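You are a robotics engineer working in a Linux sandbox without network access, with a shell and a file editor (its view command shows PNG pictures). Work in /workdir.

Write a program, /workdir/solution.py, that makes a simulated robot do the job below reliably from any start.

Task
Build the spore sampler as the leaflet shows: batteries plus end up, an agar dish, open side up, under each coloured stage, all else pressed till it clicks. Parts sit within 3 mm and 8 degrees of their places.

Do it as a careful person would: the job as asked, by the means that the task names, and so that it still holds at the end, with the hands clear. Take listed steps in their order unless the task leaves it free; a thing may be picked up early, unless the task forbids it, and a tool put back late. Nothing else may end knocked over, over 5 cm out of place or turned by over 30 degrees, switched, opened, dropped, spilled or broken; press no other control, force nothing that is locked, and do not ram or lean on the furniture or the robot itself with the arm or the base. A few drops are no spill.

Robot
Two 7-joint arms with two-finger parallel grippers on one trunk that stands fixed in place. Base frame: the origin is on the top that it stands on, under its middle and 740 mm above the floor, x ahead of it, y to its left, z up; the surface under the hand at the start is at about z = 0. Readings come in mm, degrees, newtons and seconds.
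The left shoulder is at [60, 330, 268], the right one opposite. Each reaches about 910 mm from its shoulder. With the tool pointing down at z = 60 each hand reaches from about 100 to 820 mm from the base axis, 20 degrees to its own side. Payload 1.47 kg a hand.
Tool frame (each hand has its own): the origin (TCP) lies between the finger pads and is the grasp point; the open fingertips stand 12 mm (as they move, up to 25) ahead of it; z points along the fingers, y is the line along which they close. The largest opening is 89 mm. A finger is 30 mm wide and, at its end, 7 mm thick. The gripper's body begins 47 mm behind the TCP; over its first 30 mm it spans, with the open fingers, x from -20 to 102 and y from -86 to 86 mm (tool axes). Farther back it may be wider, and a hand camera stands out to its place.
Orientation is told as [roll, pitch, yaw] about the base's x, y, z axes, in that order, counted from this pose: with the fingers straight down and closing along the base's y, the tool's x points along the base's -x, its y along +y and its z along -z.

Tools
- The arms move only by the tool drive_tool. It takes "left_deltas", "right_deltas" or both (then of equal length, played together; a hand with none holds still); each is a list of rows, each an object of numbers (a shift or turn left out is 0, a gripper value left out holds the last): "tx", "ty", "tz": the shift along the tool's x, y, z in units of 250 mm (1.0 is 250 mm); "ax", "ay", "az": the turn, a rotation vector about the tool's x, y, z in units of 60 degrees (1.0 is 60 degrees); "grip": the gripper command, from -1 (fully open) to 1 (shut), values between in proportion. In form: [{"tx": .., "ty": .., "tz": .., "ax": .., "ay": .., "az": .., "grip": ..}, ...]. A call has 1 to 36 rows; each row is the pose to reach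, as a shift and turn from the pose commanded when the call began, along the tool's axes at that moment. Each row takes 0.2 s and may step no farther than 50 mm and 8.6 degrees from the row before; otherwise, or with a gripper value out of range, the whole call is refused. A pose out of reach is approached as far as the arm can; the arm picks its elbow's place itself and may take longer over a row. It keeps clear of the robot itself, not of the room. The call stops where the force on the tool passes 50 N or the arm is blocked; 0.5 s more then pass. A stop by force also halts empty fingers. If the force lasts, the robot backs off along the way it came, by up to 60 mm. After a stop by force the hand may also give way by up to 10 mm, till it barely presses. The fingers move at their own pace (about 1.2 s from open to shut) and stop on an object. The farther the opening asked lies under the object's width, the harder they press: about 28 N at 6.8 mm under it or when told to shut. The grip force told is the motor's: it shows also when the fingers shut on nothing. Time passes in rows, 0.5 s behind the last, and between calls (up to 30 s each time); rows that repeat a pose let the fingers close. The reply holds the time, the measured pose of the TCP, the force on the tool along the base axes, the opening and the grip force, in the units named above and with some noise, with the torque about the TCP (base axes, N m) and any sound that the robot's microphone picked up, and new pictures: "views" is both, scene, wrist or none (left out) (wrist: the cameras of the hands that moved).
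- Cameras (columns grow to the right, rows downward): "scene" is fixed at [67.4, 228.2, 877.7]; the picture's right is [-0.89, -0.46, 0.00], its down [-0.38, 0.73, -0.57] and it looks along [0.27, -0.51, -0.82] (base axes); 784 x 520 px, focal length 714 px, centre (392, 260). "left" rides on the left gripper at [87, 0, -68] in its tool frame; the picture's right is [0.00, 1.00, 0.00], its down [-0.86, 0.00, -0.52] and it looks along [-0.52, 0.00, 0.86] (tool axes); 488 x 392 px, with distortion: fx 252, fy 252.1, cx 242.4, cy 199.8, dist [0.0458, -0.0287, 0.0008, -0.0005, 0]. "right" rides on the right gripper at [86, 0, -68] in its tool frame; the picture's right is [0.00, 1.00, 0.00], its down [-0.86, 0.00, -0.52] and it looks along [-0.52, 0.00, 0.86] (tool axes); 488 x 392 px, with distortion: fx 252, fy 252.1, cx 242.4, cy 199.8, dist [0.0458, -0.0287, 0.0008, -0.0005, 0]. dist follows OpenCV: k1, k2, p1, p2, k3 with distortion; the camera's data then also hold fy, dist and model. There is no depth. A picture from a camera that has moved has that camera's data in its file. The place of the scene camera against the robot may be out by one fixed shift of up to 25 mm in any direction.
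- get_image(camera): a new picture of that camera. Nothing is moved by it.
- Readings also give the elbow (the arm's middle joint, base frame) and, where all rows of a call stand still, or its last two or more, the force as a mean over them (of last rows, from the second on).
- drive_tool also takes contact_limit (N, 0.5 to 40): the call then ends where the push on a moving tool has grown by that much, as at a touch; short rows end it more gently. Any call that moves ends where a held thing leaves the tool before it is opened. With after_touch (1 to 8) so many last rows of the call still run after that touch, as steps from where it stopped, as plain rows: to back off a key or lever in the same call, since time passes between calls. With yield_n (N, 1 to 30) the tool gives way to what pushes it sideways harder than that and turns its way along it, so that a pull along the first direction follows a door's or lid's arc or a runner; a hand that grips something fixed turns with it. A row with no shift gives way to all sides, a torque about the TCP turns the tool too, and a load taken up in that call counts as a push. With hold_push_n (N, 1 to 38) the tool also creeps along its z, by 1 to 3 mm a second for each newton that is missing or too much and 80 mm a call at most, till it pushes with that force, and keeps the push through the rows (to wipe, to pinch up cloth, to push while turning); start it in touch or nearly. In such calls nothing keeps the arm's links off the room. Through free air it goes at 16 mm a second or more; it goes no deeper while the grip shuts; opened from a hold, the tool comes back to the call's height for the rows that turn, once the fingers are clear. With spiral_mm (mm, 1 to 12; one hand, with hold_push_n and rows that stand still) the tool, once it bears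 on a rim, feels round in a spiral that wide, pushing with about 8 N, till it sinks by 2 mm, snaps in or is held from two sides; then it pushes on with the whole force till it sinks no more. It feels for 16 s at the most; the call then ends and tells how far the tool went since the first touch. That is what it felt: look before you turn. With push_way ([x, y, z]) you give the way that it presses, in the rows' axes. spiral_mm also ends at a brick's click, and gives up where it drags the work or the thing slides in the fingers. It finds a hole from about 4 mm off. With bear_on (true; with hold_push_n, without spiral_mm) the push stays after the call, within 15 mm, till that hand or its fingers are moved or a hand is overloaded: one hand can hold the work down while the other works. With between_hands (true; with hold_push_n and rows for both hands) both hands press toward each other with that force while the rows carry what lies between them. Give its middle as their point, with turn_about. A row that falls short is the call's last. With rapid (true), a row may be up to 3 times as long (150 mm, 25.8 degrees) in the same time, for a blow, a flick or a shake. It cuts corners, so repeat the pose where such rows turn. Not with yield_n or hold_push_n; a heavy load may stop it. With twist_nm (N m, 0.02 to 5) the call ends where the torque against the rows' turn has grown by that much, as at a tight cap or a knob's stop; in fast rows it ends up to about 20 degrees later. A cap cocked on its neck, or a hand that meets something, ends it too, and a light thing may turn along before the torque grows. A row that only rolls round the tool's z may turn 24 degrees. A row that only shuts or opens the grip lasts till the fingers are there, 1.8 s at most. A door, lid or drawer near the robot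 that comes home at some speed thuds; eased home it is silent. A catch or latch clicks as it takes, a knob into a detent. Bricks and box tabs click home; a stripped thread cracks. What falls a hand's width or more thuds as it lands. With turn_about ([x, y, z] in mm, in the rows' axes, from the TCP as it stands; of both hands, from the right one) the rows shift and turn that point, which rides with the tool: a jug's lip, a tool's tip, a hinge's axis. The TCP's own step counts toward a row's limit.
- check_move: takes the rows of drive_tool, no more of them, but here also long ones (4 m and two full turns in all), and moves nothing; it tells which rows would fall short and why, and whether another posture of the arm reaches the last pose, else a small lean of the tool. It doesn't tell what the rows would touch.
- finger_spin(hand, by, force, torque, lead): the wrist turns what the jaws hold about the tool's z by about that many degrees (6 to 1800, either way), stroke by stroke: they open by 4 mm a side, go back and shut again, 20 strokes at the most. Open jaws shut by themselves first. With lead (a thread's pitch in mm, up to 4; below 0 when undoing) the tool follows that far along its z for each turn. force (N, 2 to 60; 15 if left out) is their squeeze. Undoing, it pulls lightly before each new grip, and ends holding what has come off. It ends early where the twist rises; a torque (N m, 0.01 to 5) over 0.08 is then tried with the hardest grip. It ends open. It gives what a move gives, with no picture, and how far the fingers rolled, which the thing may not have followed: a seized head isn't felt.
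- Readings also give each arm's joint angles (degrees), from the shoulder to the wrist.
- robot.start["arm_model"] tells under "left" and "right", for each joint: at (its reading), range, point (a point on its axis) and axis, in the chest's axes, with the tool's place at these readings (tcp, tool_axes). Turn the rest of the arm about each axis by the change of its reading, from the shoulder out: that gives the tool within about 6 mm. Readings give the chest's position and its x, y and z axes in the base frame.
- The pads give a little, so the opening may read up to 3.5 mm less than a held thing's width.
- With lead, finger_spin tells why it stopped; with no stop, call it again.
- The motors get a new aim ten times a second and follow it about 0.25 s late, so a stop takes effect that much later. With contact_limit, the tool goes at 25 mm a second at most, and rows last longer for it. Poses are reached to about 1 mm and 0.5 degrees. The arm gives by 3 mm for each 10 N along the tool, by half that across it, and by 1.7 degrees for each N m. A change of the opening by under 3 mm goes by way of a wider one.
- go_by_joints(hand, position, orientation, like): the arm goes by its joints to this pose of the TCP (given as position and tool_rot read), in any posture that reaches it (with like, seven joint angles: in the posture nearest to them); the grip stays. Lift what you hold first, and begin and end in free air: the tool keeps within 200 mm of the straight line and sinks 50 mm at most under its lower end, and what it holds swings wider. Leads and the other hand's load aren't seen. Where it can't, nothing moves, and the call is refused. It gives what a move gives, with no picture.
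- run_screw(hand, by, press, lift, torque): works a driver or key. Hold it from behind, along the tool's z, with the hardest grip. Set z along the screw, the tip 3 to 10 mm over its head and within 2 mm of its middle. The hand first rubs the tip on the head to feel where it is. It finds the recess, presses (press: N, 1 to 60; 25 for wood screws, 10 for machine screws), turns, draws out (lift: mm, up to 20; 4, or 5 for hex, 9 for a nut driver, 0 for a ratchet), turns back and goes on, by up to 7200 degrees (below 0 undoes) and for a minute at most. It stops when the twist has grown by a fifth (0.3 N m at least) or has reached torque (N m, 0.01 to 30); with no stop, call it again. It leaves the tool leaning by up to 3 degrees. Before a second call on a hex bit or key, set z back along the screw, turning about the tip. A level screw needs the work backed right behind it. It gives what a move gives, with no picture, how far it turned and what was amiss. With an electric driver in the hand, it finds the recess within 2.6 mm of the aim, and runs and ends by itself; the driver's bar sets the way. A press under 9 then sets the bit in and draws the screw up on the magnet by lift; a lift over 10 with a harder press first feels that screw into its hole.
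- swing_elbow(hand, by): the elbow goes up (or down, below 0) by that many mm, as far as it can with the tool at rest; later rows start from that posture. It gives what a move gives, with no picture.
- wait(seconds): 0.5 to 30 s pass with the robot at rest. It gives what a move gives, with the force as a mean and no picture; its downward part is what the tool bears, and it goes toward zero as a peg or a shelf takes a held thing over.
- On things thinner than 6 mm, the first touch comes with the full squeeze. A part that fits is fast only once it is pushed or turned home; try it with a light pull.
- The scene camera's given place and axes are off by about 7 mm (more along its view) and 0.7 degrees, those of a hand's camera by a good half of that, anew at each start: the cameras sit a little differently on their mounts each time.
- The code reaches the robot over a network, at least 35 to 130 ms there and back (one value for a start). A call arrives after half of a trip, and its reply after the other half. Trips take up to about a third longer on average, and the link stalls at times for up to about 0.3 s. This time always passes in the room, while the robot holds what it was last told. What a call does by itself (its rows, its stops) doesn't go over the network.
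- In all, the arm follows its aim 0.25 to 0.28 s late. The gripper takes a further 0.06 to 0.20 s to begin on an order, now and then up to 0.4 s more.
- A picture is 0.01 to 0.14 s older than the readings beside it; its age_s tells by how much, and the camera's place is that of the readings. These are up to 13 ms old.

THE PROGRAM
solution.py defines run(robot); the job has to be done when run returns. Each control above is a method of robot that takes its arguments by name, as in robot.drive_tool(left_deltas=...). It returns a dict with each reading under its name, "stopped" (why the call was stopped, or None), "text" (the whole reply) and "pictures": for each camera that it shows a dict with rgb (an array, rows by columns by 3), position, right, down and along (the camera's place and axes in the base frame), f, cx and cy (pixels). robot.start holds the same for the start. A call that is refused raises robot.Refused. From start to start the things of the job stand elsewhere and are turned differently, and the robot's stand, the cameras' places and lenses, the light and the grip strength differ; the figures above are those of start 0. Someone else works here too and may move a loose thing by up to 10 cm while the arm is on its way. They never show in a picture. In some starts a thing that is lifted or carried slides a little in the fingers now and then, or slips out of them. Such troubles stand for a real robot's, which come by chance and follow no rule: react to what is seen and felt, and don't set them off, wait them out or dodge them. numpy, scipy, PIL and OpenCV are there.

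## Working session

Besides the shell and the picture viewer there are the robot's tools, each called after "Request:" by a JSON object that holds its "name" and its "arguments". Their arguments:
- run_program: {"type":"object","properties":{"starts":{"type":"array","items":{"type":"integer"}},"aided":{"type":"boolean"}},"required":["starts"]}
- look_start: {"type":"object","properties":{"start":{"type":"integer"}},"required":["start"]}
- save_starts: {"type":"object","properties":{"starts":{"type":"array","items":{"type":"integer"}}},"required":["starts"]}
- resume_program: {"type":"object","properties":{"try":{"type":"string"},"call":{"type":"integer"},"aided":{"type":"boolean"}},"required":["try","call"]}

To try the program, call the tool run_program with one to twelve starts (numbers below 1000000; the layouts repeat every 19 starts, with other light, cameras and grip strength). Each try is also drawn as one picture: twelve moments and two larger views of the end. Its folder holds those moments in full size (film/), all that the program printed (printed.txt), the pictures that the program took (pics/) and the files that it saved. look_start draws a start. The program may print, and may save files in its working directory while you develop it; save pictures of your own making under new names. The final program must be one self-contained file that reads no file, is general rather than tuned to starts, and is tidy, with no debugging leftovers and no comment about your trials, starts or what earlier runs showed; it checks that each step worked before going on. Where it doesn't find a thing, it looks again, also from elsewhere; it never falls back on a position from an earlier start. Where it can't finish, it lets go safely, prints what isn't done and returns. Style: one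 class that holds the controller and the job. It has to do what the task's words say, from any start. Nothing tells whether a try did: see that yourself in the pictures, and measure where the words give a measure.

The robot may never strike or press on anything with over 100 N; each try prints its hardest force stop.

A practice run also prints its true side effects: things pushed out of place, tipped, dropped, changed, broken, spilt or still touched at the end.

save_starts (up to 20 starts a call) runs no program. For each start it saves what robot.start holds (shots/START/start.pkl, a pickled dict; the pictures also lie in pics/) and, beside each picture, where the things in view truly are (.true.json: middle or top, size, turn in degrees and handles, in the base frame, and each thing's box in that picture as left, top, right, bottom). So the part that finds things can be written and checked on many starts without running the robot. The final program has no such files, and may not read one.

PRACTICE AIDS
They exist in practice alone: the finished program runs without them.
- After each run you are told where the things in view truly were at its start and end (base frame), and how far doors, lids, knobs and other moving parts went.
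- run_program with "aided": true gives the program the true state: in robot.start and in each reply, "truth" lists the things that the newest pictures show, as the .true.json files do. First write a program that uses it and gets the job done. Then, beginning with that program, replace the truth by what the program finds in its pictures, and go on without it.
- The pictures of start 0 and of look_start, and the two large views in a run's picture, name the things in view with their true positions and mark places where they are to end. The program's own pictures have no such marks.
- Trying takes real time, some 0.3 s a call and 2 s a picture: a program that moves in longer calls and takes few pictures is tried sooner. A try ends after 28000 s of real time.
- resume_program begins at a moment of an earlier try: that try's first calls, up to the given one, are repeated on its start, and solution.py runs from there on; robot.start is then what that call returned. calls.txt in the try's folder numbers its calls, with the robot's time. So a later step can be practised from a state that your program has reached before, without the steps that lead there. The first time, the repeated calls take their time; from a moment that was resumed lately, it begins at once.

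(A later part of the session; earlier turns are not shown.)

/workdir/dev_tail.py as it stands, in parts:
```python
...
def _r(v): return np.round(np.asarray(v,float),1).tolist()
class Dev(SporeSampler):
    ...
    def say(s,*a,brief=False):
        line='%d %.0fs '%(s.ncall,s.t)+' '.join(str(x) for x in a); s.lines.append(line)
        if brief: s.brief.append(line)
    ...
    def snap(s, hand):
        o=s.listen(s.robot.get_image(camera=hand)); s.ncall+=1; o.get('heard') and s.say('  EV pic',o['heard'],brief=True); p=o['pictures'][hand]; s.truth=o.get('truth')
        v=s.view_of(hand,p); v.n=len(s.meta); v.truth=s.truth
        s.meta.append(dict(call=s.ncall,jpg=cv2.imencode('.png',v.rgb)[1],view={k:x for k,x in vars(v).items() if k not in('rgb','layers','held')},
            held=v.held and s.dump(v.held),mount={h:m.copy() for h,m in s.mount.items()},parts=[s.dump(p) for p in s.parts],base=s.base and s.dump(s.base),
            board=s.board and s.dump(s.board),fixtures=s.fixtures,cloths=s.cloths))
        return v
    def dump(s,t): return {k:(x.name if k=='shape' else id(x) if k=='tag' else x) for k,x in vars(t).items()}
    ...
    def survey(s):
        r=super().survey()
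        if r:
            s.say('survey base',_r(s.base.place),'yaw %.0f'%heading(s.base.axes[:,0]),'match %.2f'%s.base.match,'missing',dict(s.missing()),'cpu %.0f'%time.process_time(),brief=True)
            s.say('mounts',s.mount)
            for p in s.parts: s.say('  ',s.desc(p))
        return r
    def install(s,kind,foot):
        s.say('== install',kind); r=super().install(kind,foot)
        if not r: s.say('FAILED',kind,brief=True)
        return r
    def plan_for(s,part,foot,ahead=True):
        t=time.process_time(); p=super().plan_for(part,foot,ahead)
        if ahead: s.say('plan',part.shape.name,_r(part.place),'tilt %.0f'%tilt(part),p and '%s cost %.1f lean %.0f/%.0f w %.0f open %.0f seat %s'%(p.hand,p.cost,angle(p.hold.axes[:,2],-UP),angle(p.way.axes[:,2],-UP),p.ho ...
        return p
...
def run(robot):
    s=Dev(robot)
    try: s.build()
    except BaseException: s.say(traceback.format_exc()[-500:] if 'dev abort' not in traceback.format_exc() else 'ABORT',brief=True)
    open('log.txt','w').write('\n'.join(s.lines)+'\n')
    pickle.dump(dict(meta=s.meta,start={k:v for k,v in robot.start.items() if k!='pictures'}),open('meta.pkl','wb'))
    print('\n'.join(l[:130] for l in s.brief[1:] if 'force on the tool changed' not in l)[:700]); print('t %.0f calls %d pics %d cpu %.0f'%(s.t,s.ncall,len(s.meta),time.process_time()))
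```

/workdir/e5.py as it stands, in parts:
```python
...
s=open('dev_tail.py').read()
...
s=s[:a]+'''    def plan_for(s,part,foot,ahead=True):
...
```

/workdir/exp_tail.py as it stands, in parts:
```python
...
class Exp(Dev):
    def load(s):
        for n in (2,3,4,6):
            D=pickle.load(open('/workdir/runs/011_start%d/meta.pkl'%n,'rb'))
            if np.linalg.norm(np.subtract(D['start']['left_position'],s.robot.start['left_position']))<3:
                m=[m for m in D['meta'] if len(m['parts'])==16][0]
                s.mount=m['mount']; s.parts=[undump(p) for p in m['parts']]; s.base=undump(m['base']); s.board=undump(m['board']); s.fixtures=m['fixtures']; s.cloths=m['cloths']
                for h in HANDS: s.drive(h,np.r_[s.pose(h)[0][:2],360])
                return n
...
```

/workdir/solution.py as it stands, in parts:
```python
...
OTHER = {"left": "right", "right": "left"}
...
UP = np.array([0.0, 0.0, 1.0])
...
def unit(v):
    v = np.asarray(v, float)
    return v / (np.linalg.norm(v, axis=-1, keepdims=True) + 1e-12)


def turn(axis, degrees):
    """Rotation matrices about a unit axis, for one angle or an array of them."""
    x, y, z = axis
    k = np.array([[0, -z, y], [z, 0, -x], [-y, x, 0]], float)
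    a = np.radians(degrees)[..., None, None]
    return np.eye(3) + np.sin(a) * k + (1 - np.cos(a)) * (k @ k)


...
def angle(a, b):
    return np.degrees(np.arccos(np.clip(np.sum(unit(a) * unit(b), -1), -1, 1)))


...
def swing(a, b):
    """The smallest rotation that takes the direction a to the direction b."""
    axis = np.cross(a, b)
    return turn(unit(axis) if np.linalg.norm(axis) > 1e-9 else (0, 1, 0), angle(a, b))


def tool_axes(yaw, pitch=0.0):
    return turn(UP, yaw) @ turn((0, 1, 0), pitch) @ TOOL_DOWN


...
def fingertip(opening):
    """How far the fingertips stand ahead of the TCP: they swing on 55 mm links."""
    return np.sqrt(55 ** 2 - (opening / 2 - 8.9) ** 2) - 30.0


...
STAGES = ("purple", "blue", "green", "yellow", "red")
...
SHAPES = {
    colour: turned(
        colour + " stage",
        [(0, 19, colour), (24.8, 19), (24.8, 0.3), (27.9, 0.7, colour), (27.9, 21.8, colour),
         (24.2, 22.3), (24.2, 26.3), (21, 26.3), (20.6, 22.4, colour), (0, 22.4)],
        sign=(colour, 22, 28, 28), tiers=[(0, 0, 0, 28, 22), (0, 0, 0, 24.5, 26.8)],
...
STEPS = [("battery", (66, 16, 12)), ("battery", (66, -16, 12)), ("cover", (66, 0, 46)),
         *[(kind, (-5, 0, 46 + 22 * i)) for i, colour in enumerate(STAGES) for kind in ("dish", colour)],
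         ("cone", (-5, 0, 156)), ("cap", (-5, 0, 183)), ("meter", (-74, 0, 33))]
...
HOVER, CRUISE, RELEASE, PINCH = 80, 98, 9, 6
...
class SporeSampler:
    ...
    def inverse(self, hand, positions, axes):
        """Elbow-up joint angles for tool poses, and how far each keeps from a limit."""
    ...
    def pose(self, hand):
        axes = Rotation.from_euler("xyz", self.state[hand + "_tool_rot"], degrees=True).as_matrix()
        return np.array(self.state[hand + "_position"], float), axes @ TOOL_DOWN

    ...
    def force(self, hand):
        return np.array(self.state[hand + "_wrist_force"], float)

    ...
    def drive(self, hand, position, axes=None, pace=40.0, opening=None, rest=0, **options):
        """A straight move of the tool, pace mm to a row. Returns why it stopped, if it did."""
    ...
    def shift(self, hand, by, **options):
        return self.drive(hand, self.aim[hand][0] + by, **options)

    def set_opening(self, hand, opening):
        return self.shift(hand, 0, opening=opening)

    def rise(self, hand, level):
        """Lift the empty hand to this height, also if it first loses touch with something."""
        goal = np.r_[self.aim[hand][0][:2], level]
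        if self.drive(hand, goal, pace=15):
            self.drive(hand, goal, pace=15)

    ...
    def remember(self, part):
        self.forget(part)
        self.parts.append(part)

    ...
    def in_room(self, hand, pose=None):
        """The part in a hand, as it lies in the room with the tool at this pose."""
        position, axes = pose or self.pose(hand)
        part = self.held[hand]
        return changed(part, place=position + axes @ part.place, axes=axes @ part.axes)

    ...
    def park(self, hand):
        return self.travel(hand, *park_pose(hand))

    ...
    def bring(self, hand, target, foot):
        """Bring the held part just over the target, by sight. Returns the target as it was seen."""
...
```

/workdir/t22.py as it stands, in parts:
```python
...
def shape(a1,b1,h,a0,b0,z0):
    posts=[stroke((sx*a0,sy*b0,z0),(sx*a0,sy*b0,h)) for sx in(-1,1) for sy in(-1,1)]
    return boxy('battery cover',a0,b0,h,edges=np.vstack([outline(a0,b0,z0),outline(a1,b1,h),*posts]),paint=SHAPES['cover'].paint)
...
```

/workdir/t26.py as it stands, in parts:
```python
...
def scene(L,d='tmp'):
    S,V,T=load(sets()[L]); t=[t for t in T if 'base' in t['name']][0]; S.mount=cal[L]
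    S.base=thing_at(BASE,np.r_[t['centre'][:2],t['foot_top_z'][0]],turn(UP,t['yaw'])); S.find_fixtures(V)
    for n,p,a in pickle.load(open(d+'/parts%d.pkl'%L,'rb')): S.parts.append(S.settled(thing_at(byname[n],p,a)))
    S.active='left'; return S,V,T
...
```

Request:
{"name": "run_program", "arguments": {"starts": [4], "aided": true}}

```text
start 4: the program ran to its end; ended at 150 s after 122 calls; force stops 0; side effects: none; picture: runs/023_start4/film.png
truly, at the start (base frame, mm): sampler base middle [393.0, 20.0, 35.0], turned -90.0 degrees; agar dish middle [543.0, -246.0, 12.0], turned -145.0 degrees; agar dish middle [370.0, -273.0, 17.0], turned 179.0 degrees; agar dish middle [373.0, -118.0, 17.0], turned -4.0 degrees; agar dish middle [225.0, -41.0, 17.0], turned -163.0 degrees; agar dish middle [302.0, -18.0, 17.0], turned 169.0 degrees; sampler battery middle [217.0, -194.0, 34.0], turned -13.0 degrees; sampler battery middle [189.0, -322.0, 13.0], turned 179.0 degrees; purple jet stage middle [385.0, 193.0, 23.0], turned -135.0 degrees; blue jet stage middle [468.0, 305.0, 23.0], turned -90.0 degrees; green jet stage middle [483.0, 215.0, 23.0], turned -90.0 degrees; yellow jet stage middle [378.0, 305.0, 23.0], turned -90.0 degrees; red jet stage middle [143.0, 153.0, 14.0], turned 98.0 degrees; inlet cone middle [242.0, 84.0, 29.0], turned -14.0 degrees; dust cap middle [248.0, -103.0, 17.0], turned -92.0 degrees; flow meter middle [325.0, -246.0, 47.0], turned 57.0 degrees
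truly, at the end (base frame, mm): sampler base middle [393.0, 20.0, 35.0], turned -90.0 degrees; agar dish middle [543.0, -246.0, 12.0], turned -145.0 degrees; agar dish middle [370.0, -273.0, 17.0], turned 179.0 degrees; agar dish middle [373.0, -118.0, 17.0], turned -4.0 degrees; agar dish middle [225.0, -41.0, 17.0], turned -163.0 degrees; agar dish middle [302.0, -18.0, 17.0], turned 169.0 degrees; sampler battery middle [217.0, -194.0, 34.0], turned -13.0 degrees; sampler battery middle [189.0, -322.0, 13.0], turned 179.0 degrees; purple jet stage middle [385.0, 193.0, 23.0], turned -135.0 degrees; blue jet stage middle [468.0, 305.0, 23.0], turned -90.0 degrees; green jet stage middle [483.0, 215.0, 23.0], turned -90.0 degrees; yellow jet stage middle [378.0, 305.0, 23.0], turned -90.0 degrees; red jet stage middle [143.0, 153.0, 14.0], turned 98.0 degrees; inlet cone middle [242.0, 84.0, 29.0], turned -14.0 degrees; dust cap middle [248.0, -103.0, 17.0], turned -92.0 degrees; flow meter middle [325.0, -246.0, 47.0], turned 57.0 degrees
-1 rest0 lat 4 2 3 1 2 1 5 11 7 3 2 9 z -2 -2 -1 -2 -4 -3 -6 -5 1 0 0 2
 dq ..+1+2.-2. -1-1.+3.-1. ...+2.-2. .-1.+2.-2. ...+3.-2. .-2.+4.-3+1 +1+1+1+1.-1+1 -1-2.+2.-1-1 .+2-1..-1-1 .-1.+2.-2. .-2+1+4.-2+1
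-1 rest1 lat 4 2 9 4 2 4 5 5 5 5 3 2 z -2 0 1 -2 -3 -5 -6 -6 -8 3 -7 1
-1 rest2 lat 3 4 3 3 2 4 4 4 3 4 6 7 z -3 -1 1 -1 0 1 -2 -2 0 -1 -1 0
-1 rest3 lat 5 6 6 5 5 5 5 5 6 5 4 6 z -4 -5 -2 -5 5 2 3 3 3 2 2 0
 dq ...+2.-2. .-1+1+2.-1. -1..+2.-2. ....... +1+1.+1.-2+1 ...+2.-2. .-1+1+2.-1. -1..+2.-2. ...+2.-2. ...+2.-2. ...+2.-1.
-1 rest6 lat 3 5 5 9 7 7 9 7 4 4 3 2 z 0 0 10 7 3 3 2 1 2 1 0 1
-7 rest0 lat 3 6 18 7 4 3 11 9 z -6 1 -1 0 4 0 4 10
-7 rest3 lat 5 3 12 4 8 7 9 10 z -1 2 9 12 3 5 2 4
x.3 rest3 lat 5 1 2 5 8 1 3 12 8 9 9 6 z 0 -1 -1 -1 -1 -2 -2 -3 -3 -3 -6 -6
 dq -1+2.-2..-1 ....... ....... ....... .+1-1-2... ....... -1-1.+2..-1 .+1.-2..-1 ....... -1+2-1-2..-1 .+1+1-1...
y.3 rest3 lat 4 9 7 6 6 8 4 4 6 5 3 5 z -6 -3 -3 -3 -3 -3 -6 -6 3 5 -9 -9
 dq .-1-1+2..-1 ....... ....... ....... ....... -1-1.+1..-1 ....... .-2.+1.+1+1 .-1.+1.-1-1 ...+1.-1. .......
go-1 lat 5 4 4 4 4 8 4 6 6 6 8 5 z 1 1 1 0 0 -5 -4 -6 5 3 2 2
 dq .+1.+1.-2. ...+2.-2. .+1.+1.-1. ...+1.-2. -1+1.+2.-2. .+1.+1.-2. ...+1.-2. ....... .+1+1+1.-1. .+2-1-1.-2-1 .-1+1+3.-2+1
go-7 lat 7 7 3 4 4 4 5 4 z -1 0 -1 1 0 0 -1 4
```

```bash
cd /workdir; cat > x2.py <<'E'

class Exp(Dev):
    def build(s):
      for h,P,A in ('left',(400.,0,300),tool_axes(180)),('right',(300.,-450,250),tool_axes(-120,30)):
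        s.active=h; s.park(OTHER[h]) if h=='right' else 0
        s.go(h,np.array(P),A,s.inverse(h,np.array(P),A)[0][0])
        def seq(tag,n,f):
            o=[]; t=s.t
            for i in range(n): f(); o.append(s.pose(h)[0]-s.aim[h][0])
            print(tag,'%.1fs'%((s.t-t)/n),*['%d,%d,%d'%tuple(np.rint(10*v)) for v in o])
        def go(d,off=0):
            p,a=s.aim[h]; s.go(h,p+d,a,s.inverse(h,p+d+off,a)[0][0])
        seq('go-1',8,lambda: go(-UP))
        seq('go-7',6,lambda: go(-7*UP))
        seq('gox.3',8,lambda: go(np.array([.3,0,0])))
        seq('goy.3',8,lambda: go(np.array([0,.3,0])))
        seq('gox.3 off',8,lambda: go(np.array([.3,0,0]),np.array([0,0,6])))
def run(robot):
    Exp(robot).build()
E
cat src/*.py dev_tail.py x2.py > solution.py
```

```text
(no output)
```

Request:
{"name": "run_program", "arguments": {"starts": [4], "aided": true}}

```text
start 4: the program ran to its end; ended at 75 s after 80 calls; force stops 0; side effects: none; picture: runs/024_start4/film.png
truly, at the start (base frame, mm): sampler base middle [393.0, 20.0, 35.0], turned -90.0 degrees; agar dish middle [543.0, -246.0, 12.0], turned -145.0 degrees; agar dish middle [370.0, -273.0, 17.0], turned 179.0 degrees; agar dish middle [373.0, -118.0, 17.0], turned -4.0 degrees; agar dish middle [225.0, -41.0, 17.0], turned -163.0 degrees; agar dish middle [302.0, -18.0, 17.0], turned 169.0 degrees; sampler battery middle [217.0, -194.0, 34.0], turned -13.0 degrees; sampler battery middle [189.0, -322.0, 13.0], turned 179.0 degrees; purple jet stage middle [385.0, 193.0, 23.0], turned -135.0 degrees; blue jet stage middle [468.0, 305.0, 23.0], turned -90.0 degrees; green jet stage middle [483.0, 215.0, 23.0], turned -90.0 degrees; yellow jet stage middle [378.0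, 305.0, 23.0], turned -90.0 degrees; red jet stage middle [143.0, 153.0, 14.0], turned 98.0 degrees; inlet cone middle [242.0, 84.0, 29.0], turned -14.0 degrees; dust cap middle [248.0, -103.0, 17.0], turned -92.0 degrees; flow meter middle [325.0, -246.0, 47.0], turned 57.0 degrees
truly, at the end (base frame, mm): sampler base middle [393.0, 20.0, 35.0], turned -90.0 degrees; agar dish middle [543.0, -246.0, 12.0], turned -145.0 degrees; agar dish middle [370.0, -273.0, 17.0], turned 179.0 degrees; agar dish middle [373.0, -118.0, 17.0], turned -4.0 degrees; agar dish middle [225.0, -41.0, 17.0], turned -163.0 degrees; agar dish middle [302.0, -18.0, 17.0], turned 169.0 degrees; sampler battery middle [217.0, -194.0, 34.0], turned -13.0 degrees; sampler battery middle [189.0, -322.0, 13.0], turned 179.0 degrees; purple jet stage middle [385.0, 193.0, 23.0], turned -135.0 degrees; blue jet stage middle [468.0, 305.0, 23.0], turned -90.0 degrees; green jet stage middle [483.0, 215.0, 23.0], turned -90.0 degrees; yellow jet stage middle [378.0, 305.0, 23.0], turned -90.0 degrees; red jet stage middle [143.0, 153.0, 14.0], turned 98.0 degrees; inlet cone middle [242.0, 84.0, 29.0], turned -14.0 degrees; dust cap middle [248.0, -103.0, 17.0], turned -92.0 degrees; flow meter middle [325.0, -246.0, 47.0], turned 57.0 degrees
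go-1 0.8s 1,0,0 0,1,1 1,0,1 1,3,-3 1,2,-3 0,3,-3 1,3,-1 0,3,5
go-7 0.8s 2,1,-1 1,0,-7 6,-3,4 1,1,-1 1,-3,3 2,-3,-4
gox.3 0.8s -2,-3,-1 -5,-3,-1 2,-3,-2 -2,-4,-2 -5,-4,-2 4,-6,-2 2,-4,-2 -1,-4,-2
goy.3 0.8s -2,2,-2 -3,-2,-2 -3,-5,-2 0,3,-2 -1,0,-2 -1,-3,-2 -1,-6,-2 3,3,-3
gox.3 off 0.8s -1,2,-3 -4,2,-3 4,1,-4 0,0,-3 -3,0,-3 3,0,-3 -1,-1,-3 -4,-1,-3
go-1 0.8s -4,-3,5 -6,-1,4 -5,1,3 -6,0,1 -5,1,0 6,0,2 4,0,-2 5,-2,0
go-7 0.8s -3,0,4 1,0,-2 2,-2,0 -1,-1,2 1,-2,3 3,-2,-2
gox.3 0.8s 0,-2,0 -3,-2,0 1,-4,-3 -2,-4,-3 -5,-4,-3 5,-4,-1 2,-4,-1 -1,-4,-1
goy.3 0.8s -1,2,-4 -1,-1,-3 -1,-4,-4 -2,5,-2 -2,2,-2 -2,-1,-2 -2,-4,-2 -2,1,-2
gox.3 off 0.8s -5,0,-1 -8,0,-1 1,1,-3 -2,1,-3 -5,1,-3 3,0,-4 0,-1,-4 -3,-1,-4
```

```bash
cd /workdir; cat > x3.py <<'E'

class Exp(Dev):
    limit=1e9
    def listen(s,reply):
        h=str(reply.get('heard')); s.net=getattr(s,'net',0)+h.count('snap')-h.count('pop'); return super().listen(reply)
    def H(s): return '*'+s.state['heard'].replace(', ','+')+'*' if s.state.get('heard') else ''
    def fine(s,hand,position,axes):
        s.drive(hand,position,axes,pace=5,contact_limit=4); o=[]
        for i in range(6):
            miss=position-s.pose(hand)[0]; o.append('%.1f'%np.hypot(*miss[:2]))
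            if np.hypot(*miss[:2])<0.35: break
            s.shift(hand,miss*(0.8,0.8,0.5))
        s.say('X fine',*o,'dz %.1f'%(s.pose(hand)[0][2]-position[2]))
    def taps(s,hand,home,axes,depths):
        s.rise(hand,home[2]+14); s.drive(hand,home+42*UP,axes,opening=PINCH,rest=3); o=[]
        for d in depths:
            s.drive(hand,home-d*UP,axes,pace=50,rest=2); F=s.force(hand)
            t='d%g z%.1f F%.1f/%.1f%s'%(d,s.pose(hand)[0][2]-home[2],F[2],np.hypot(*F[:2]),s.H())
            s.drive(hand,home+42*UP,axes,pace=50); o.append(t+' up'+s.H()+';')
            if not s.unclicked: break
        s.say('X taps',*o,'un',s.unclicked)
    def put(s,hand,target,foot=None):
        if not target.seated: return super().put(hand,target,foot)
        target=s.bring(hand,target,foot)
        if not target: return False
        s.unclicked+=1; axes=s.aim[hand][1]; s.grip_at=target.place-axes@s.held[hand].place; s.width=s.held[hand].width; s.axes=axes
        s.fine(hand,s.grip_at+(target.shape.lead+0.3)*UP,axes)
        s.say('X',target.shape.name,'lean %.0f'%angle(axes[:,2],-UP),'release',_r(s.in_room(hand).place-target.place),'F',_r(s.force(hand)),s.H())
        s.set_opening(hand,s.width+RELEASE); s.say('X  open',s.H()) if s.H() else 0; s.held[hand]=None; s.remember(target)
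        corner=0
        if angle(axes[:,2],-UP)<8: axes=swing(axes[:,2],-UP)@axes
        else: corner=-15*np.sign(axes[2,0])
        s.home=target.place+target.shape.top*UP-axes@(corner,0,fingertip(PINCH)); s.paxes=axes
        s.taps(hand,s.home,axes,(-5,-2,0,1,1,2,3,4,5) if target.shape is SHAPES['cap'] else (-2,0,1,1,2,3,4))
        s.snap(hand); return True
    def rounds(s,n):
        h=s.active
        def take():
            s.drive(h,s.home+14*UP,s.axes,opening=s.width+12,rest=4); s.fine(h,s.grip_at+0.3*UP,s.axes); s.set_opening(h,0); a=s.H(); s.shift(h,0,rest=3)
            s.say('X gripped',_r(s.pose(h)[0]-s.grip_at),'F',_r(s.force(h)),a,s.H())
        def steps(tag,d,n,stop,back=True):
            z=s.aim[h][0].copy(); p=s.pose(h)[0]; o=[]; u=unit(d)
            for i in range(n):
                s.shift(h,d,rest=3); F=s.force(h); T=np.array(s.state[h+'_torque']); M=T+np.cross(s.pose(h)[0]-s.base.place-s.base.axes@(-5,0,46),F)/1000
                o.append('%.1f:%.1f/%.1f/M%.2f%s'%((s.pose(h)[0]-p)@u,F[2],np.hypot(*F[:2]),np.hypot(*M[:2]),s.H()))
                if stop(F): break
            if back: s.drive(h,z,rest=2)
            s.say('X',tag,*o,'back',s.H(),'un',s.unclicked)
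        def leave(): s.set_opening(h,s.width+9); s.H() and s.say('X leave',s.H())
        for k in range(n):
            take()
            if not s.unclicked:
                if k%3==2: steps('pull',UP*1.0,12,lambda F:s.unclicked)
                else: steps('side',turn(UP,90*k)@(0.9,0,0),6,lambda F:s.unclicked)
            leave(); s.taps(h,s.home,s.paxes,(0,1,1,2,3,5))
            if s.unclicked:
                take(); steps('lift',UP*1.5,5,lambda F:F[2]<-5,False); s.snap(h)
                s.say('X truth',[(u['name'][:3],u['centre'][2]) for u in s.truth if 'stage' in u['name'] or 'cone' in u['name'] or 'cap' in u['name']])
                if s.force(h)[2]<-5: s.drive(h,s.grip_at+0.3*UP); s.unclicked=0
                leave(); s.taps(h,s.home,s.paxes,(0,1,1,2,3,5))
    def build(s):
        s.survey(); short=round(s.base.place[1]) in range(-1000,-60)
        steps=[x for x in STEPS if x[0] in STAGES+('cone','cap')]
        for x in steps[:4 if short else 7]: s.install(*x)
        s.say('X built net',s.net); s.quiet=True; s.rounds(4 if short else 3); s.say('X end net',s.net)
def run(robot):
    s=Exp(robot)
    try: s.build()
    except BaseException: s.say(traceback.format_exc()[-900:],brief=True); print(s.brief[-1])
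    open('log.txt','w').write('\n'.join(s.lines)+'\n')
    pickle.dump(dict(meta=s.meta,start={k:v for k,v in robot.start.items() if k!='pictures'}),open('meta.pkl','wb'))
E
cat src/*.py dev_tail.py x3.py > solution.py; python3 -m py_compile solution.py
python3 - <<'E'
import json,glob
for L in range(19):
    t=json.load(open(glob.glob('/workdir/shots/%d/pics/*scene.true.json'%L)[0]))
    t=t if isinstance(t,list) else t.get('things',t)
    print(L,[u['centre'] for u in t if u['name']=='sampler base'],end='; ')
E
```

```text
0 [[415.0, -246.0, 35.0]]; 1 [[393.0, -130.0, 35.0]]; 2 [[393.0, -80.0, 35.0]]; 3 [[393.0, 20.0, 35.0]]; 4 [[393.0, 20.0, 35.0]]; 5 [[394.0, -87.0, 35.0]]; 6 [[393.0, -130.0, 35.0]]; 7 [[393.0, 120.0, 35.0]]; 8 [[393.0, -280.0, 35.0]]; 9 [[365.0, -103.0, 35.0]]; 10 [[393.0, -180.0, 35.0]]; 11 [[393.0, -80.0, 35.0]]; 12 [[393.0, -280.0, 35.0]]; 13 [[451.0, -35.0, 35.0]]; 14 [[393.0, -80.0, 35.0]]; 15 [[393.0, -130.0, 35.0]]; 16 [[394.0, -218.0, 35.0]]; 17 [[393.0, -130.0, 35.0]]; 18 [[393.0, -80.0, 35.0]]; 
```

Request:
{"name": "run_program", "arguments": {"starts": [2,6,3,4,7], "aided": true}}

```text
start 2: the program ran to its end; ended at 549 s after 400 calls; force stops 2, the hardest at 50 N; side effects: none; picture: runs/025_start2/film.png
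truly, at the start (base frame, mm): sampler base middle [393.0, -80.0, 35.0], turned -90.0 degrees; agar dish middle [493.0, -213.0, 17.0], turned -157.0 degrees; agar dish middle [494.0, -305.0, 17.0], turned 31.0 degrees; agar dish middle [157.0, -78.0, 8.0], turned -65.0 degrees; agar dish middle [302.0, -75.0, 17.0], turned 19.0 degrees; agar dish middle [127.0, -252.0, 8.0], turned -121.0 degrees; sampler battery middle [334.0, -339.0, 34.0], turned 29.0 degrees; sampler battery middle [418.0, -253.0, 34.0], turned -40.0 degrees; purple jet stage middle [364.0, 116.0, 23.0], turned 136.0 degrees; blue jet stage middle [468.0, 205.0, 23.0], turned -90.0 degrees; green jet stage middle [483.0, 115.0, 23.0], turned -90.0 degrees; yellow jet stage middle [253.0, -8.0, 23.0], turned 178.0 degrees; red jet stage middle [212.0, 194.0, 23.0], turned -116.0 degrees; inlet cone middle [177.0, 110.0, 27.0], turned -84.0 degrees; dust cap middle [479.0, -34.0, 17.0], turned -66.0 degrees; flow meter middle [475.0, -112.0, 47.0], turned -107.0 degrees
truly, at the end (base frame, mm): sampler base middle [393.0, -80.0, 35.0], turned -90.0 degrees; agar dish middle [493.0, -213.0, 17.0], turned -157.0 degrees; agar dish middle [494.0, -305.0, 17.0], turned 31.0 degrees; agar dish middle [157.0, -78.0, 8.0], turned -65.0 degrees; agar dish middle [302.0, -75.0, 17.0], turned 19.0 degrees; agar dish middle [127.0, -252.0, 8.0], turned -121.0 degrees; sampler battery middle [334.0, -339.0, 34.0], turned 29.0 degrees; sampler battery middle [418.0, -253.0, 34.0], turned -40.0 degrees; purple jet stage middle [393.0, -75.0, 69.0], turned 116.0 degrees; blue jet stage middle [393.0, -75.0, 91.0], turned -124.0 degrees; green jet stage middle [392.0, -75.0, 113.0], turned -124.0 degrees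; yellow jet stage middle [392.0, -75.0, 135.0], turned -170.0 degrees; red jet stage middle [212.0, 194.0, 23.0], turned -116.0 degrees; inlet cone middle [177.0, 111.0, 27.0], turned -83.0 degrees; battery cover middle [332.0, -258.0, 20.0], turned -127.0 degrees; spore sampler parts board middle [358.0, -80.0, 13.0], turned -90.0 degrees

start 6: the program ran to its end; ended at 563 s after 406 calls; force stops 4, the hardest at 50 N; side effects: none; picture: runs/025_start6/film.png
truly, at the start (base frame, mm): sampler base middle [393.0, -130.0, 35.0], turned -90.0 degrees; agar dish middle [296.0, -406.0, 17.0], turned -113.0 degrees; agar dish middle [418.0, -413.0, 17.0], turned -26.0 degrees; agar dish middle [485.0, -182.0, 17.0], turned -149.0 degrees; agar dish middle [225.0, -342.0, 17.0], turned 172.0 degrees; agar dish middle [123.0, -79.0, 8.0], turned -96.0 degrees; sampler battery middle [303.0, -139.0, 34.0], turned 102.0 degrees; sampler battery middle [258.0, 6.0, 34.0], turned 144.0 degrees; purple jet stage middle [280.0, -202.0, 23.0], turned 75.0 degrees; blue jet stage middle [536.0, 156.0, 21.0], turned -172.0 degrees; green jet stage middle [487.0, 28.0, 23.0], turned -176.0 degrees; yellow jet stage middle [197.0, 117.0, 23.0], turned -97.0 degrees; red jet stage middle [366.0, 26.0, 23.0], turned -27.0 degrees; inlet cone middle [165.0, -210.0, 25.0], turned 104.0 degrees; dust cap middle [381.0, 94.0, 17.0], turned 164.0 degrees; flow meter middle [304.0, -298.0, 47.0], turned 136.0 degrees
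truly, at the end (base frame, mm): sampler base middle [393.0, -130.0, 35.0], turned -90.0 degrees; agar dish middle [296.0, -406.0, 17.0], turned -113.0 degrees; agar dish middle [418.0, -413.0, 17.0], turned -26.0 degrees; agar dish middle [485.0, -182.0, 17.0], turned -149.0 degrees; agar dish middle [225.0, -342.0, 17.0], turned 172.0 degrees; agar dish middle [123.0, -79.0, 8.0], turned -96.0 degrees; sampler battery middle [303.0, -139.0, 34.0], turned 102.0 degrees; sampler battery middle [258.0, 6.0, 34.0], turned 144.0 degrees; purple jet stage middle [393.0, -125.0, 69.0], turned 88.0 degrees; blue jet stage middle [393.0, -125.0, 91.0], turned 156.0 degrees; green jet stage middle [393.0, -125.0, 113.0], turned 166.0 degrees; yellow jet stage middle [393.0, -125.0, 135.0], turned -147.0 degrees; red jet stage middle [366.0, 26.0, 23.0], turned -27.0 degrees; inlet cone middle [164.0, -210.0, 25.0], turned 104.0 degrees; dust cap middle [381.0, 94.0, 17.0], turned 164.0 degrees; flow meter middle [304.0, -298.0, 47.0], turned 136.0 degrees

start 3: the program ran to its end; ended at 689 s after 504 calls; force stops 9, the hardest at 50 N; side effects: none; picture: runs/025_start3/film.png
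truly, at the start (base frame, mm): sampler base middle [393.0, 20.0, 35.0], turned -90.0 degrees; agar dish middle [296.0, -174.0, 17.0], turned 6.0 degrees; agar dish middle [288.0, -111.0, 17.0], turned 89.0 degrees; agar dish middle [165.0, -244.0, 8.0], turned -160.0 degrees; agar dish middle [243.0, -237.0, 17.0], turned -44.0 degrees; agar dish middle [129.0, 63.0, 8.0], turned 178.0 degrees; sampler battery middle [504.0, 98.0, 34.0], turned 168.0 degrees; sampler battery middle [381.0, -150.0, 34.0], turned -109.0 degrees; purple jet stage middle [402.0, 195.0, 23.0], turned -18.0 degrees; blue jet stage middle [272.0, 173.0, 23.0], turned 24.0 degrees; green jet stage middle [483.0, 215.0, 23.0], turned -90.0 degrees; yellow jet stage middle [172.0, 187.0, 19.0], turned -68.0 degrees; red jet stage middle [391.0, 304.0, 23.0], turned 159.0 degrees; inlet cone middle [552.0, 307.0, 25.0], turned 163.0 degrees; dust cap middle [241.0, -30.0, 17.0], turned -121.0 degrees; flow meter middle [295.0, 39.0, 47.0], turned -15.0 degrees
truly, at the end (base frame, mm): sampler base middle [393.0, 20.0, 35.0], turned -90.0 degrees; agar dish middle [296.0, -174.0, 17.0], turned 5.0 degrees; agar dish middle [288.0, -111.0, 17.0], turned 89.0 degrees; agar dish middle [165.0, -244.0, 8.0], turned -160.0 degrees; agar dish middle [243.0, -237.0, 17.0], turned -44.0 degrees; agar dish middle [129.0, 63.0, 8.0], turned 178.0 degrees; sampler battery middle [504.0, 98.0, 34.0], turned 167.0 degrees; sampler battery middle [381.0, -150.0, 34.0], turned -109.0 degrees; purple jet stage middle [393.0, 25.0, 69.0], turned -33.0 degrees; blue jet stage middle [393.0, 25.0, 91.0], turned 8.0 degrees; green jet stage middle [393.0, 25.0, 113.0], turned -90.0 degrees; yellow jet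 stage middle [393.0, 25.0, 135.0], turned -124.0 degrees; red jet stage middle [393.0, 25.0, 157.0], turned 145.0 degrees; inlet cone middle [393.0, 25.0, 185.0], turned 122.0 degrees; dust cap middle [393.0, 24.0, 203.0], turned -103.0 degrees; flow meter middle [295.0, 39.0, 47.0], turned -15.0 degrees

start 4: the program ran to its end; ended at 647 s after 502 calls; force stops 6, the hardest at 50 N; side effects: none; picture: runs/025_start4/film.png
truly, at the start (base frame, mm): sampler base middle [393.0, 20.0, 35.0], turned -90.0 degrees; agar dish middle [543.0, -246.0, 12.0], turned -145.0 degrees; agar dish middle [370.0, -273.0, 17.0], turned 179.0 degrees; agar dish middle [373.0, -118.0, 17.0], turned -4.0 degrees; agar dish middle [225.0, -41.0, 17.0], turned -163.0 degrees; agar dish middle [302.0, -18.0, 17.0], turned 169.0 degrees; sampler battery middle [217.0, -194.0, 34.0], turned -13.0 degrees; sampler battery middle [189.0, -322.0, 13.0], turned 179.0 degrees; purple jet stage middle [385.0, 193.0, 23.0], turned -135.0 degrees; blue jet stage middle [468.0, 305.0, 23.0], turned -90.0 degrees; green jet stage middle [483.0, 215.0, 23.0], turned -90.0 degrees; yellow jet stage middle [378.0, 305.0, 23.0], turned -90.0 degrees; red jet stage middle [143.0, 153.0, 14.0], turned 98.0 degrees; inlet cone middle [242.0, 84.0, 29.0], turned -14.0 degrees; dust cap middle [248.0, -103.0, 17.0], turned -92.0 degrees; flow meter middle [325.0, -246.0, 47.0], turned 57.0 degrees
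truly, at the end (base frame, mm): sampler base middle [393.0, 20.0, 35.0], turned -90.0 degrees; agar dish middle [544.0, -246.0, 12.0], turned -145.0 degrees; agar dish middle [370.0, -273.0, 17.0], turned 179.0 degrees; agar dish middle [373.0, -118.0, 17.0], turned -4.0 degrees; agar dish middle [225.0, -41.0, 17.0], turned -163.0 degrees; agar dish middle [302.0, -18.0, 17.0], turned 169.0 degrees; sampler battery middle [217.0, -194.0, 34.0], turned -13.0 degrees; sampler battery middle [189.0, -322.0, 13.0], turned 179.0 degrees; purple jet stage middle [393.0, 25.0, 69.0], turned -149.0 degrees; blue jet stage middle [393.0, 25.0, 91.0], turned -135.0 degrees; green jet stage middle [393.0, 25.0, 113.0], turned -121.0 degrees; yellow jet stage middle [393.0, 25.0, 135.0], turned -120.0 degrees; red jet stage middle [393.0, 25.0, 157.0], turned 70.0 degrees; inlet cone middle [393.0, 25.0, 185.0], turned -29.0 degrees; dust cap middle [393.0, 25.0, 202.0], turned -90.0 degrees; flow meter middle [325.0, -246.0, 47.0], turned 57.0 degrees

start 7: the program ran to its end; ended at 685 s after 518 calls; force stops 5, the hardest at 50 N; side effects: none; picture: runs/025_start7/film.png
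truly, at the start (base frame, mm): sampler base middle [393.0, 120.0, 35.0], turned -90.0 degrees; agar dish middle [576.0, -167.0, 8.0], turned -117.0 degrees; agar dish middle [481.0, -142.0, 17.0], turned -78.0 degrees; agar dish middle [103.0, -56.0, 8.0], turned -136.0 degrees; agar dish middle [289.0, -307.0, 8.0], turned 122.0 degrees; agar dish middle [146.0, -148.0, 8.0], turned -167.0 degrees; sampler battery middle [408.0, -42.0, 34.0], turned 159.0 degrees; sampler battery middle [413.0, -166.0, 34.0], turned 67.0 degrees; purple jet stage middle [226.0, 365.0, 23.0], turned 11.0 degrees; blue jet stage middle [492.0, 403.0, 23.0], turned 22.0 degrees; green jet stage middle [483.0, 315.0, 23.0], turned -90.0 degrees; yellow jet stage middle [381.0, 361.0, 23.0], turned 109.0 degrees; red jet stage middle [303.0, 355.0, 23.0], turned -90.0 degrees; inlet cone middle [269.0, 192.0, 29.0], turned 89.0 degrees; dust cap middle [353.0, 283.0, 17.0], turned -67.0 degrees; flow meter middle [306.0, 65.0, 47.0], turned 140.0 degrees
truly, at the end (base frame, mm): sampler base middle [393.0, 120.0, 35.0], turned -90.0 degrees; agar dish middle [576.0, -167.0, 8.0], turned -117.0 degrees; agar dish middle [481.0, -142.0, 17.0], turned -78.0 degrees; agar dish middle [103.0, -56.0, 8.0], turned -136.0 degrees; agar dish middle [289.0, -307.0, 8.0], turned 122.0 degrees; agar dish middle [146.0, -148.0, 8.0], turned -167.0 degrees; sampler battery middle [408.0, -42.0, 34.0], turned 159.0 degrees; sampler battery middle [413.0, -166.0, 34.0], turned 67.0 degrees; purple jet stage middle [393.0, 125.0, 69.0], turned -2.0 degrees; blue jet stage middle [393.0, 125.0, 91.0], turned -17.0 degrees; green jet stage middle [393.0, 125.0, 113.0], turned -117.0 degrees;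 yellow jet stage middle [393.0, 125.0, 135.0], turned 77.0 degrees; red jet stage middle [393.0, 125.0, 157.0], turned -122.0 degrees; inlet cone middle [393.0, 125.0, 185.0], turned 70.0 degrees; dust cap middle [393.0, 125.0, 201.0], turned -84.0 degrees; flow meter middle [306.0, 65.0, 47.0], turned 140.0 degrees
```

```bash
cd /workdir; for r in 2 6; do echo == $r; grep " X " runs/025_start$r/log.txt | cut -d' ' -f4- | sed 's/, / /g' | grep -v "^fine" | cut -c1-330; done; grep -h " X fine" runs/025_start*/log.txt | cut -d' ' -f5- | tr '\n' '|' | cut -c1-900; grep -h "50 N\|force on the tool passed\|EV.*| st" runs/025_start2/log.txt | cut -c1-200 | head -4
```

```text
== 2
purple stage lean 0 release [-0.5 -0.3 4.7] F [-0.1 0.3 -0.7] 
taps d-2 z2.7 F0.1/0.6 up; d0 z-0.2 F1.3/1.2*snap* up; un 0
blue stage lean 0 release [0.2 0.0 4.8] F [0.1 -0.1 -1.2] 
taps d-2 z1.4 F0.4/1.1 up; d0 z0.3 F4.6/0.5*snap* up*pop*; d1 z0.1 F2.9/0.9 up; d1 z-0.1 F4.8/0.5 up; d2 z0.1 F6.1/1.3 up; d3 z0.1 F6.3/0.3 up; d4 z0.0 F7.2/0.1 up; un 1
green stage lean 0 release [-0.1 -0.2 5.5] F [-0.3 0.7 -0.9] 
taps d-2 z1.6 F-0.5/0.5*snap* up; d0 z0.3 F0.8/1.1 up; d1 z0.3 F3.1/0.2 up; d1 z0.1 F2.6/0.5 up; d2 z0.2 F3.2/0.8 up; d3 z0.0 F4.6/1.2 up; d4 z0.1 F9.1/1.2 up; un 1
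yellow stage lean 0 release [0.1 -0.2 5.7] F [-0.1 -0.5 -0.7] 
taps d-2 z1.3 F0.1/0.8*snap* up; d0 z0.4 F0.1/0.5 up; d1 z0.2 F2.1/0.8 up; d1 z0.2 F2.4/1.5 up; d2 z0.1 F4.9/1.6*pop+snap* up; d3 z0.2 F4.5/1.1 up; d4 z0.4 F6.2/1.3*pop+snap* up*pop*; un 2
built net 2
gripped [0.7 -0.0 0.2] F [-0.4 0.4 2.7]  
taps d0 z0.2 F2.1/1.1 up; d1 z0.2 F1.5/0.7 up; d1 z0.2 F4.1/1.0 up; d2 z0.2 F7.0/1.1*snap* up; d3 z0.1 F7.6/0.9 up; d5 z0.2 F9.3/0.9 up; un 1
gripped [0.1 -0.1 0.2] F [-0.5 -0.7 -0.3]  
lift 1.2:-0.9/1.0/M0.09 1.9:-0.4/1.4/M0.18 3.7:-1.3/0.4/M0.04 5.3:-0.6/0.4/M0.07 6.8:-0.4/0.6/M0.07 back  un 1
truth [('pur' 69.0) ('blu' 91.0) ('gre' 120.0) ('yel' 142.0) ('red' 23.0) ('inl' 27.0) ('dus' 17.0)]
taps d0 z0.2 F0.3/0.2*pop+pop* up; d1 z0.1 F3.2/0.8*snap+snap* up; d1 z0.2 F4.1/1.6 up; d2 z-0.0 F4.3/1.3 up; d3 z-0.0 F4.8/0.8 up; d5 z0.2 F5.0/1.1 up; un 1
gripped [0.2 -0.3 0.1] F [-0.2 0.3 0.3]  
taps d0 z0.3 F1.2/0.6 up; d1 z0.3 F-0.1/1.1*pop* up; d1 z0.3 F3.4/0.7 up; d2 z0.1 F7.3/1.7*snap* up; d3 z0.3 F5.8/1.4 up; d5 z0.4 F5.9/1.4 up*pop*; un 2
gripped [-0.2 -0.1 0.3] F [-0.7 0.3 -0.2]  
lift 1.2:-0.1/0.8/M0.03 2.1:-1.4/0.1/M0.01 3.8:-0.7/0.4/M0.02 5.4:-1.9/0.5/M0.05 7.0:-0.7/0.6/M0.06 back  un 2
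truth [('pur' 69.0) ('blu' 91.0) ('gre' 120.0) ('yel' 142.0) ('red' 23.0) ('inl' 27.0) ('dus' 17.0)]
taps d0 z0.2 F1.3/0.9*snap* up; d1 z0.1 F4.7/0.8 up; d1 z0.2 F1.8/0.8 up; d2 z0.1 F3.8/0.9 up; d3 z0.1 F5.7/0.8 up; d5 z-0.0 F8.6/1.6 up; un 1
gripped [-0.0 -0.3 0.2] F [0.3 0.1 0.5]  
taps d0 z0.4 F0.3/1.1*pop* up; d1 z0.3 F0.3/1.1 up; d1 z-0.1 F3.2/1.0 up; d2 z0.1 F3.5/1.0 up; d3 z-0.0 F5.5/0.9 up; d5 z-0.0 F7.3/1.2 up; un 2
gripped [-0.4 0.3 0.4] F [-0.6 0.6 0.8]  
lift 1.2:0.2/1.4/M0.11 1.9:-1.3/0.2/M0.02 3.5:-1.1/0.5/M0.06 5.1:-1.2/0.6/M0.09 6.6:-0.6/0.8/M0.12 back  un 2
truth [('pur' 69.0) ('blu' 91.0) ('gre' 119.0) ('yel' 141.0) ('red' 23.0) ('inl' 27.0) ('dus' 17.0)]
taps d0 z0.3 F-0.2/0.4 up; d1 z0.3 F1.1/1.4 up; d1 z0.2 F1.1/1.0 up; d2 z0.1 F4.8/1.3 up; d3 z0.3 F2.6/1.0 up; d5 z0.2 F6.5/0.4 up; un 2
gripped [0.4 -0.4 0.4] F [-0.2 0.4 -0.2]  
taps d0 z-0.1 F-1.0/0.5 up; d1 z0.1 F3.6/0.5 up; d1 z-0.0 F1.4/0.7 up; d2 z0.1 F3.2/1.5 up; d3 z-0.0 F5.3/0.2 up; d5 z0.2 F7.7/0.9 up; un 2
gripped [-0.3 0.3 0.2] F [-1.2 -2.1 -0.2]  
lift 1.3:-0.5/1.1/M0.08 2.8:-0.4/0.2/M0.06 4.2:-1.4/0.1/M0.02 5.6:0.1/0.2/M0.06 7.1:-1.9/0.8/M0.09 back  un 2
truth [('pur' 69.0) ('blu' 91.0) ('gre' 120.0) ('yel' 142.0) ('red' 23.0) ('inl' 27.0) ('dus' 17.0)]
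taps d0 z1.2 F1.1/0.6 up; d1 z0.3 F1.9/1.1 up; d1 z0.2 F0.3/0.7 up; d2 z0.1 F2.7/1.2 up; d3 z-0.1 F5.3/1.6*snap* up; d5 z-0.0 F8.0/0.5 up; un 1
end net 3
== 6
purple stage lean 0 release [0.0 0.1 5.4] F [0.7 0.4 0.9] 
taps d-2 z1.0 F-0.6/0.8*snap* up; un 0
blue stage lean 0 release [0.2 -0.3 5.0] F [0.8 0.7 -0.2] 
taps d-2 z1.9 F0.6/0.9 up; d0 z1.2 F-0.1/0.4*snap* up; un 0
green stage lean 0 release [0.2 0.4 5.3] F [0.0 0.7 -0.3] 
taps d-2 z2.9 F-0.4/0.7 up; d0 z0.2 F0.9/0.9*snap* up; un 0
yellow stage lean 1 release [-0.2 0.1 4.6] F [0.6 0.0 -0.9] 
taps d-2 z1.2 F-1.1/0.9*snap* up; un 0
built net 4
gripped [0.6 -0.2 0.6] F [-0.4 0.6 1.0]  
side 0.7:-0.3/1.7/M0.12*pop* back  un 1
taps d0 z0.3 F1.3/0.1 up; d1 z0.3 F3.1/1.2 up; d1 z0.3 F2.4/0.8 up; d2 z0.3 F3.1/1.0 up; d3 z0.4 F2.6/1.5 up; d5 z0.4 F1.2/1.0 up; un 1
gripped [0.5 0.3 0.5] F [-0.5 -1.1 0.7]  
lift 0.2:-1.8/0.4/M0.05 2.2:-2.5/0.4/M0.05 3.6:-2.3/0.3/M0.01 4.7:-2.5/0.9/M0.10 6.5:-2.5/0.9/M0.10 back  un 1
truth [('pur' 75.0) ('blu' 97.0) ('gre' 119.0) ('yel' 141.0) ('red' 23.0) ('inl' 25.0) ('dus' 17.0)]
taps d0 z0.5 F0.2/0.9 up; d1 z0.3 F2.0/1.7 up; d1 z0.4 F2.7/0.7 up; d2 z0.1 F5.6/0.6 up; d3 z0.1 F8.7/1.9 up; d5 z0.2 F12.4/4.7*pop* up; un 2
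gripped [0.2 0.2 -0.0] F [0.5 0.4 0.5] *snap* 
taps d0 z0.4 F3.1/1.8*pop* up*snap*; d1 z0.3 F2.8/0.8*pop* up*snap*; d1 z0.3 F2.9/0.8 up; d2 z0.0 F4.6/0.5*pop* up*snap*; d3 z0.0 F6.6/1.3 up; d5 z0.3 F11.0/3.5*pop+pop* up; un 3
gripped [0.3 0.1 0.7] F [-0.1 0.4 -0.5] *snap+snap* 
lift 1.3:-0.1/0.3/M0.03 2.3:-1.4/0.2/M0.02 4.2:-0.6/0.6/M0.06 5.7:-0.7/0.1/M0.00 7.0:-1.1/0.4/M0.08 back  un 1
truth [('pur' 69.0) ('blu' 91.0) ('gre' 120.0) ('yel' 142.0) ('red' 23.0) ('inl' 25.0) ('dus' 17.0)]
taps d0 z0.1 F1.1/1.4 up; d1 z0.1 F3.3/0.4 up; d1 z0.3 F3.1/0.7 up; d2 z0.1 F4.0/0.4*pop+pop* up*snap+snap*; d3 z0.0 F6.7/0.4 up; d5 z0.2 F7.6/1.1*pop* up; un 2
gripped [-0.3 0.7 -0.3] F [0.9 0.1 0.6]  
taps d0 z0.2 F-0.2/0.2 up; d1 z0.3 F2.5/2.1 up; d1 z0.3 F3.1/1.2 up; d2 z0.2 F2.1/1.2 up; d3 z0.1 F7.0/1.4*snap* up*pop*; d5 z0.3 F1.5/1.2 up; un 2
gripped [-0.1 -0.2 0.6] F [-1.3 0.4 2.9]  
lift 1.4:-0.2/0.6/M0.06 1.9:-0.7/0.4/M0.06 3.4:-1.8/0.7/M0.04 4.8:-0.5/0.1/M0.04 6.3:-0.5/0.4/M0.08 back  un 2
truth [('pur' 69.0) ('blu' 91.0) ('gre' 119.0) ('yel' 141.0) ('red' 23.0) ('inl' 25.0) ('dus' 17.0)]
taps d0 z0.2 F-0.2/1.2 up; d1 z0.0 F4.2/0.3 up; d1 z0.4 F3.8/0.9 up; d2 z0.2 F4.5/0.6 up; d3 z0.0 F5.0/0.7*snap* up; d5 z0.0 F8.7/1.5 up; un 1
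gripped [0.6 0.0 -0.0] F [-0.6 0.5 0.3]  
taps d0 z0.2 F2.0/1.3 up; d1 z0.2 F3.7/0.7 up; d1 z0.2 F3.4/0.8*pop* up; d2 z0.1 F1.4/0.4 up; d3 z0.0 F5.6/0.8 up; d5 z0.0 F10.3/3.4 up*pop+snap*; un 2
gripped [-0.4 0.0 0.3] F [0.6 -0.3 1.4]  
lift 1.5:-1.0/0.6/M0.05*snap* 3.3:-1.8/0.3/M0.04 3.9:-1.0/0.7/M0.04 5.4:-1.4/0.4/M0.07 7.2:-2.2/0.6/M0.05 back  un 1
truth [('pur' 69.0) ('blu' 91.0) ('gre' 120.0) ('yel' 142.0) ('red' 23.0) ('inl' 25.0) ('dus' 17.0)]
taps d0 z0.5 F-0.1/0.7 up; d1 z0.1 F2.5/0.6 up; d1 z0.1 F2.4/2.5*pop* up; d2 z0.2 F3.9/0.5 up; d3 z0.2 F4.4/0.9 up; d5 z-0.1 F7.5/0.2 up; un 2
end net 2
0.6 0.6 0.5 0.5 0.4 0.7 dz -0.6|0.1 dz -0.5|0.2 dz 0.2|0.4 1.1 0.7 0.3 dz 0.4|0.7 0.7 0.9 0.7 0.6 0.8 dz -0.2|0.4 0.4 1.0 0.2 dz -0.4|0.2 dz -0.6|0.5 0.3 dz -0.1|0.2 dz -0.2|0.4 0.7 0.3 dz 0.0|0.3 dz -0.3|0.8 0.7 0.8 0.4 0.4 0.9 dz -0.1|1.2 0.5 0.8 0.5 0.4 0.4 dz -0.1|0.7 0.7 0.6 0.4 0.7 0.5 dz -0.2|0.3 dz -0.1|0.3 dz 0.3|0.2 dz -0.3|0.9 0.4 0.5 1.3 0.8 0.1 dz -0.5|0.7 1.0 0.5 0.3 dz -0.5|0.9 0.8 0.4 0.3 dz 0.2|1.0 0.8 0.6 0.4 1.0 1.1 dz 0.2|0.2 dz -0.2|0.9 0.5 0.3 dz 0.3|0.9 0.2 dz -0.2|0.3 dz -1.2|0.5 1.1 0.8 0.4 0.6 0.4 dz 0.6|0.8 1.0 0.9 0.7 0.8 0.9 dz -0.5|0.6 0.6 0.6 0.9 0.7 0.7 dz -0.0|0.3 dz -0.1|0.8 1.1 1.0 0.9 0.5 0.3 dz 0.3|1.0 0.5 0.9 0.5 0.4 0.4 dz -0.1|0.1 dz 0.4|1.0 0.5 0.5 0.5 0.8 0.9 dz -0.4|0.1 dz -0.6|0.9 0.5 0.7 0.4 0.7 0.7 dz 0.2|0.8 0.7 0.7 0.6 0.8 0.8 dz 0.3|0.6 0.6 0.9 0.8 0.7 0.9 dz -0.8|0.3 dz -0.5|0.1 dz 0.1|0.4 0.6 0.3 dz -0.3|0.9 0.9 0.6 0.8 0.4 0.5 dz 0.0|0.
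297 426s   EV None | stopped in row 3 (left hand): the force on the tool passed its limit at 50 N (the readings are from after the  w 5.0
339 478s   EV None | stopped in row 3 (left hand): the force on the tool passed its limit at 50 N (the readings are from after the  w 6.6
```

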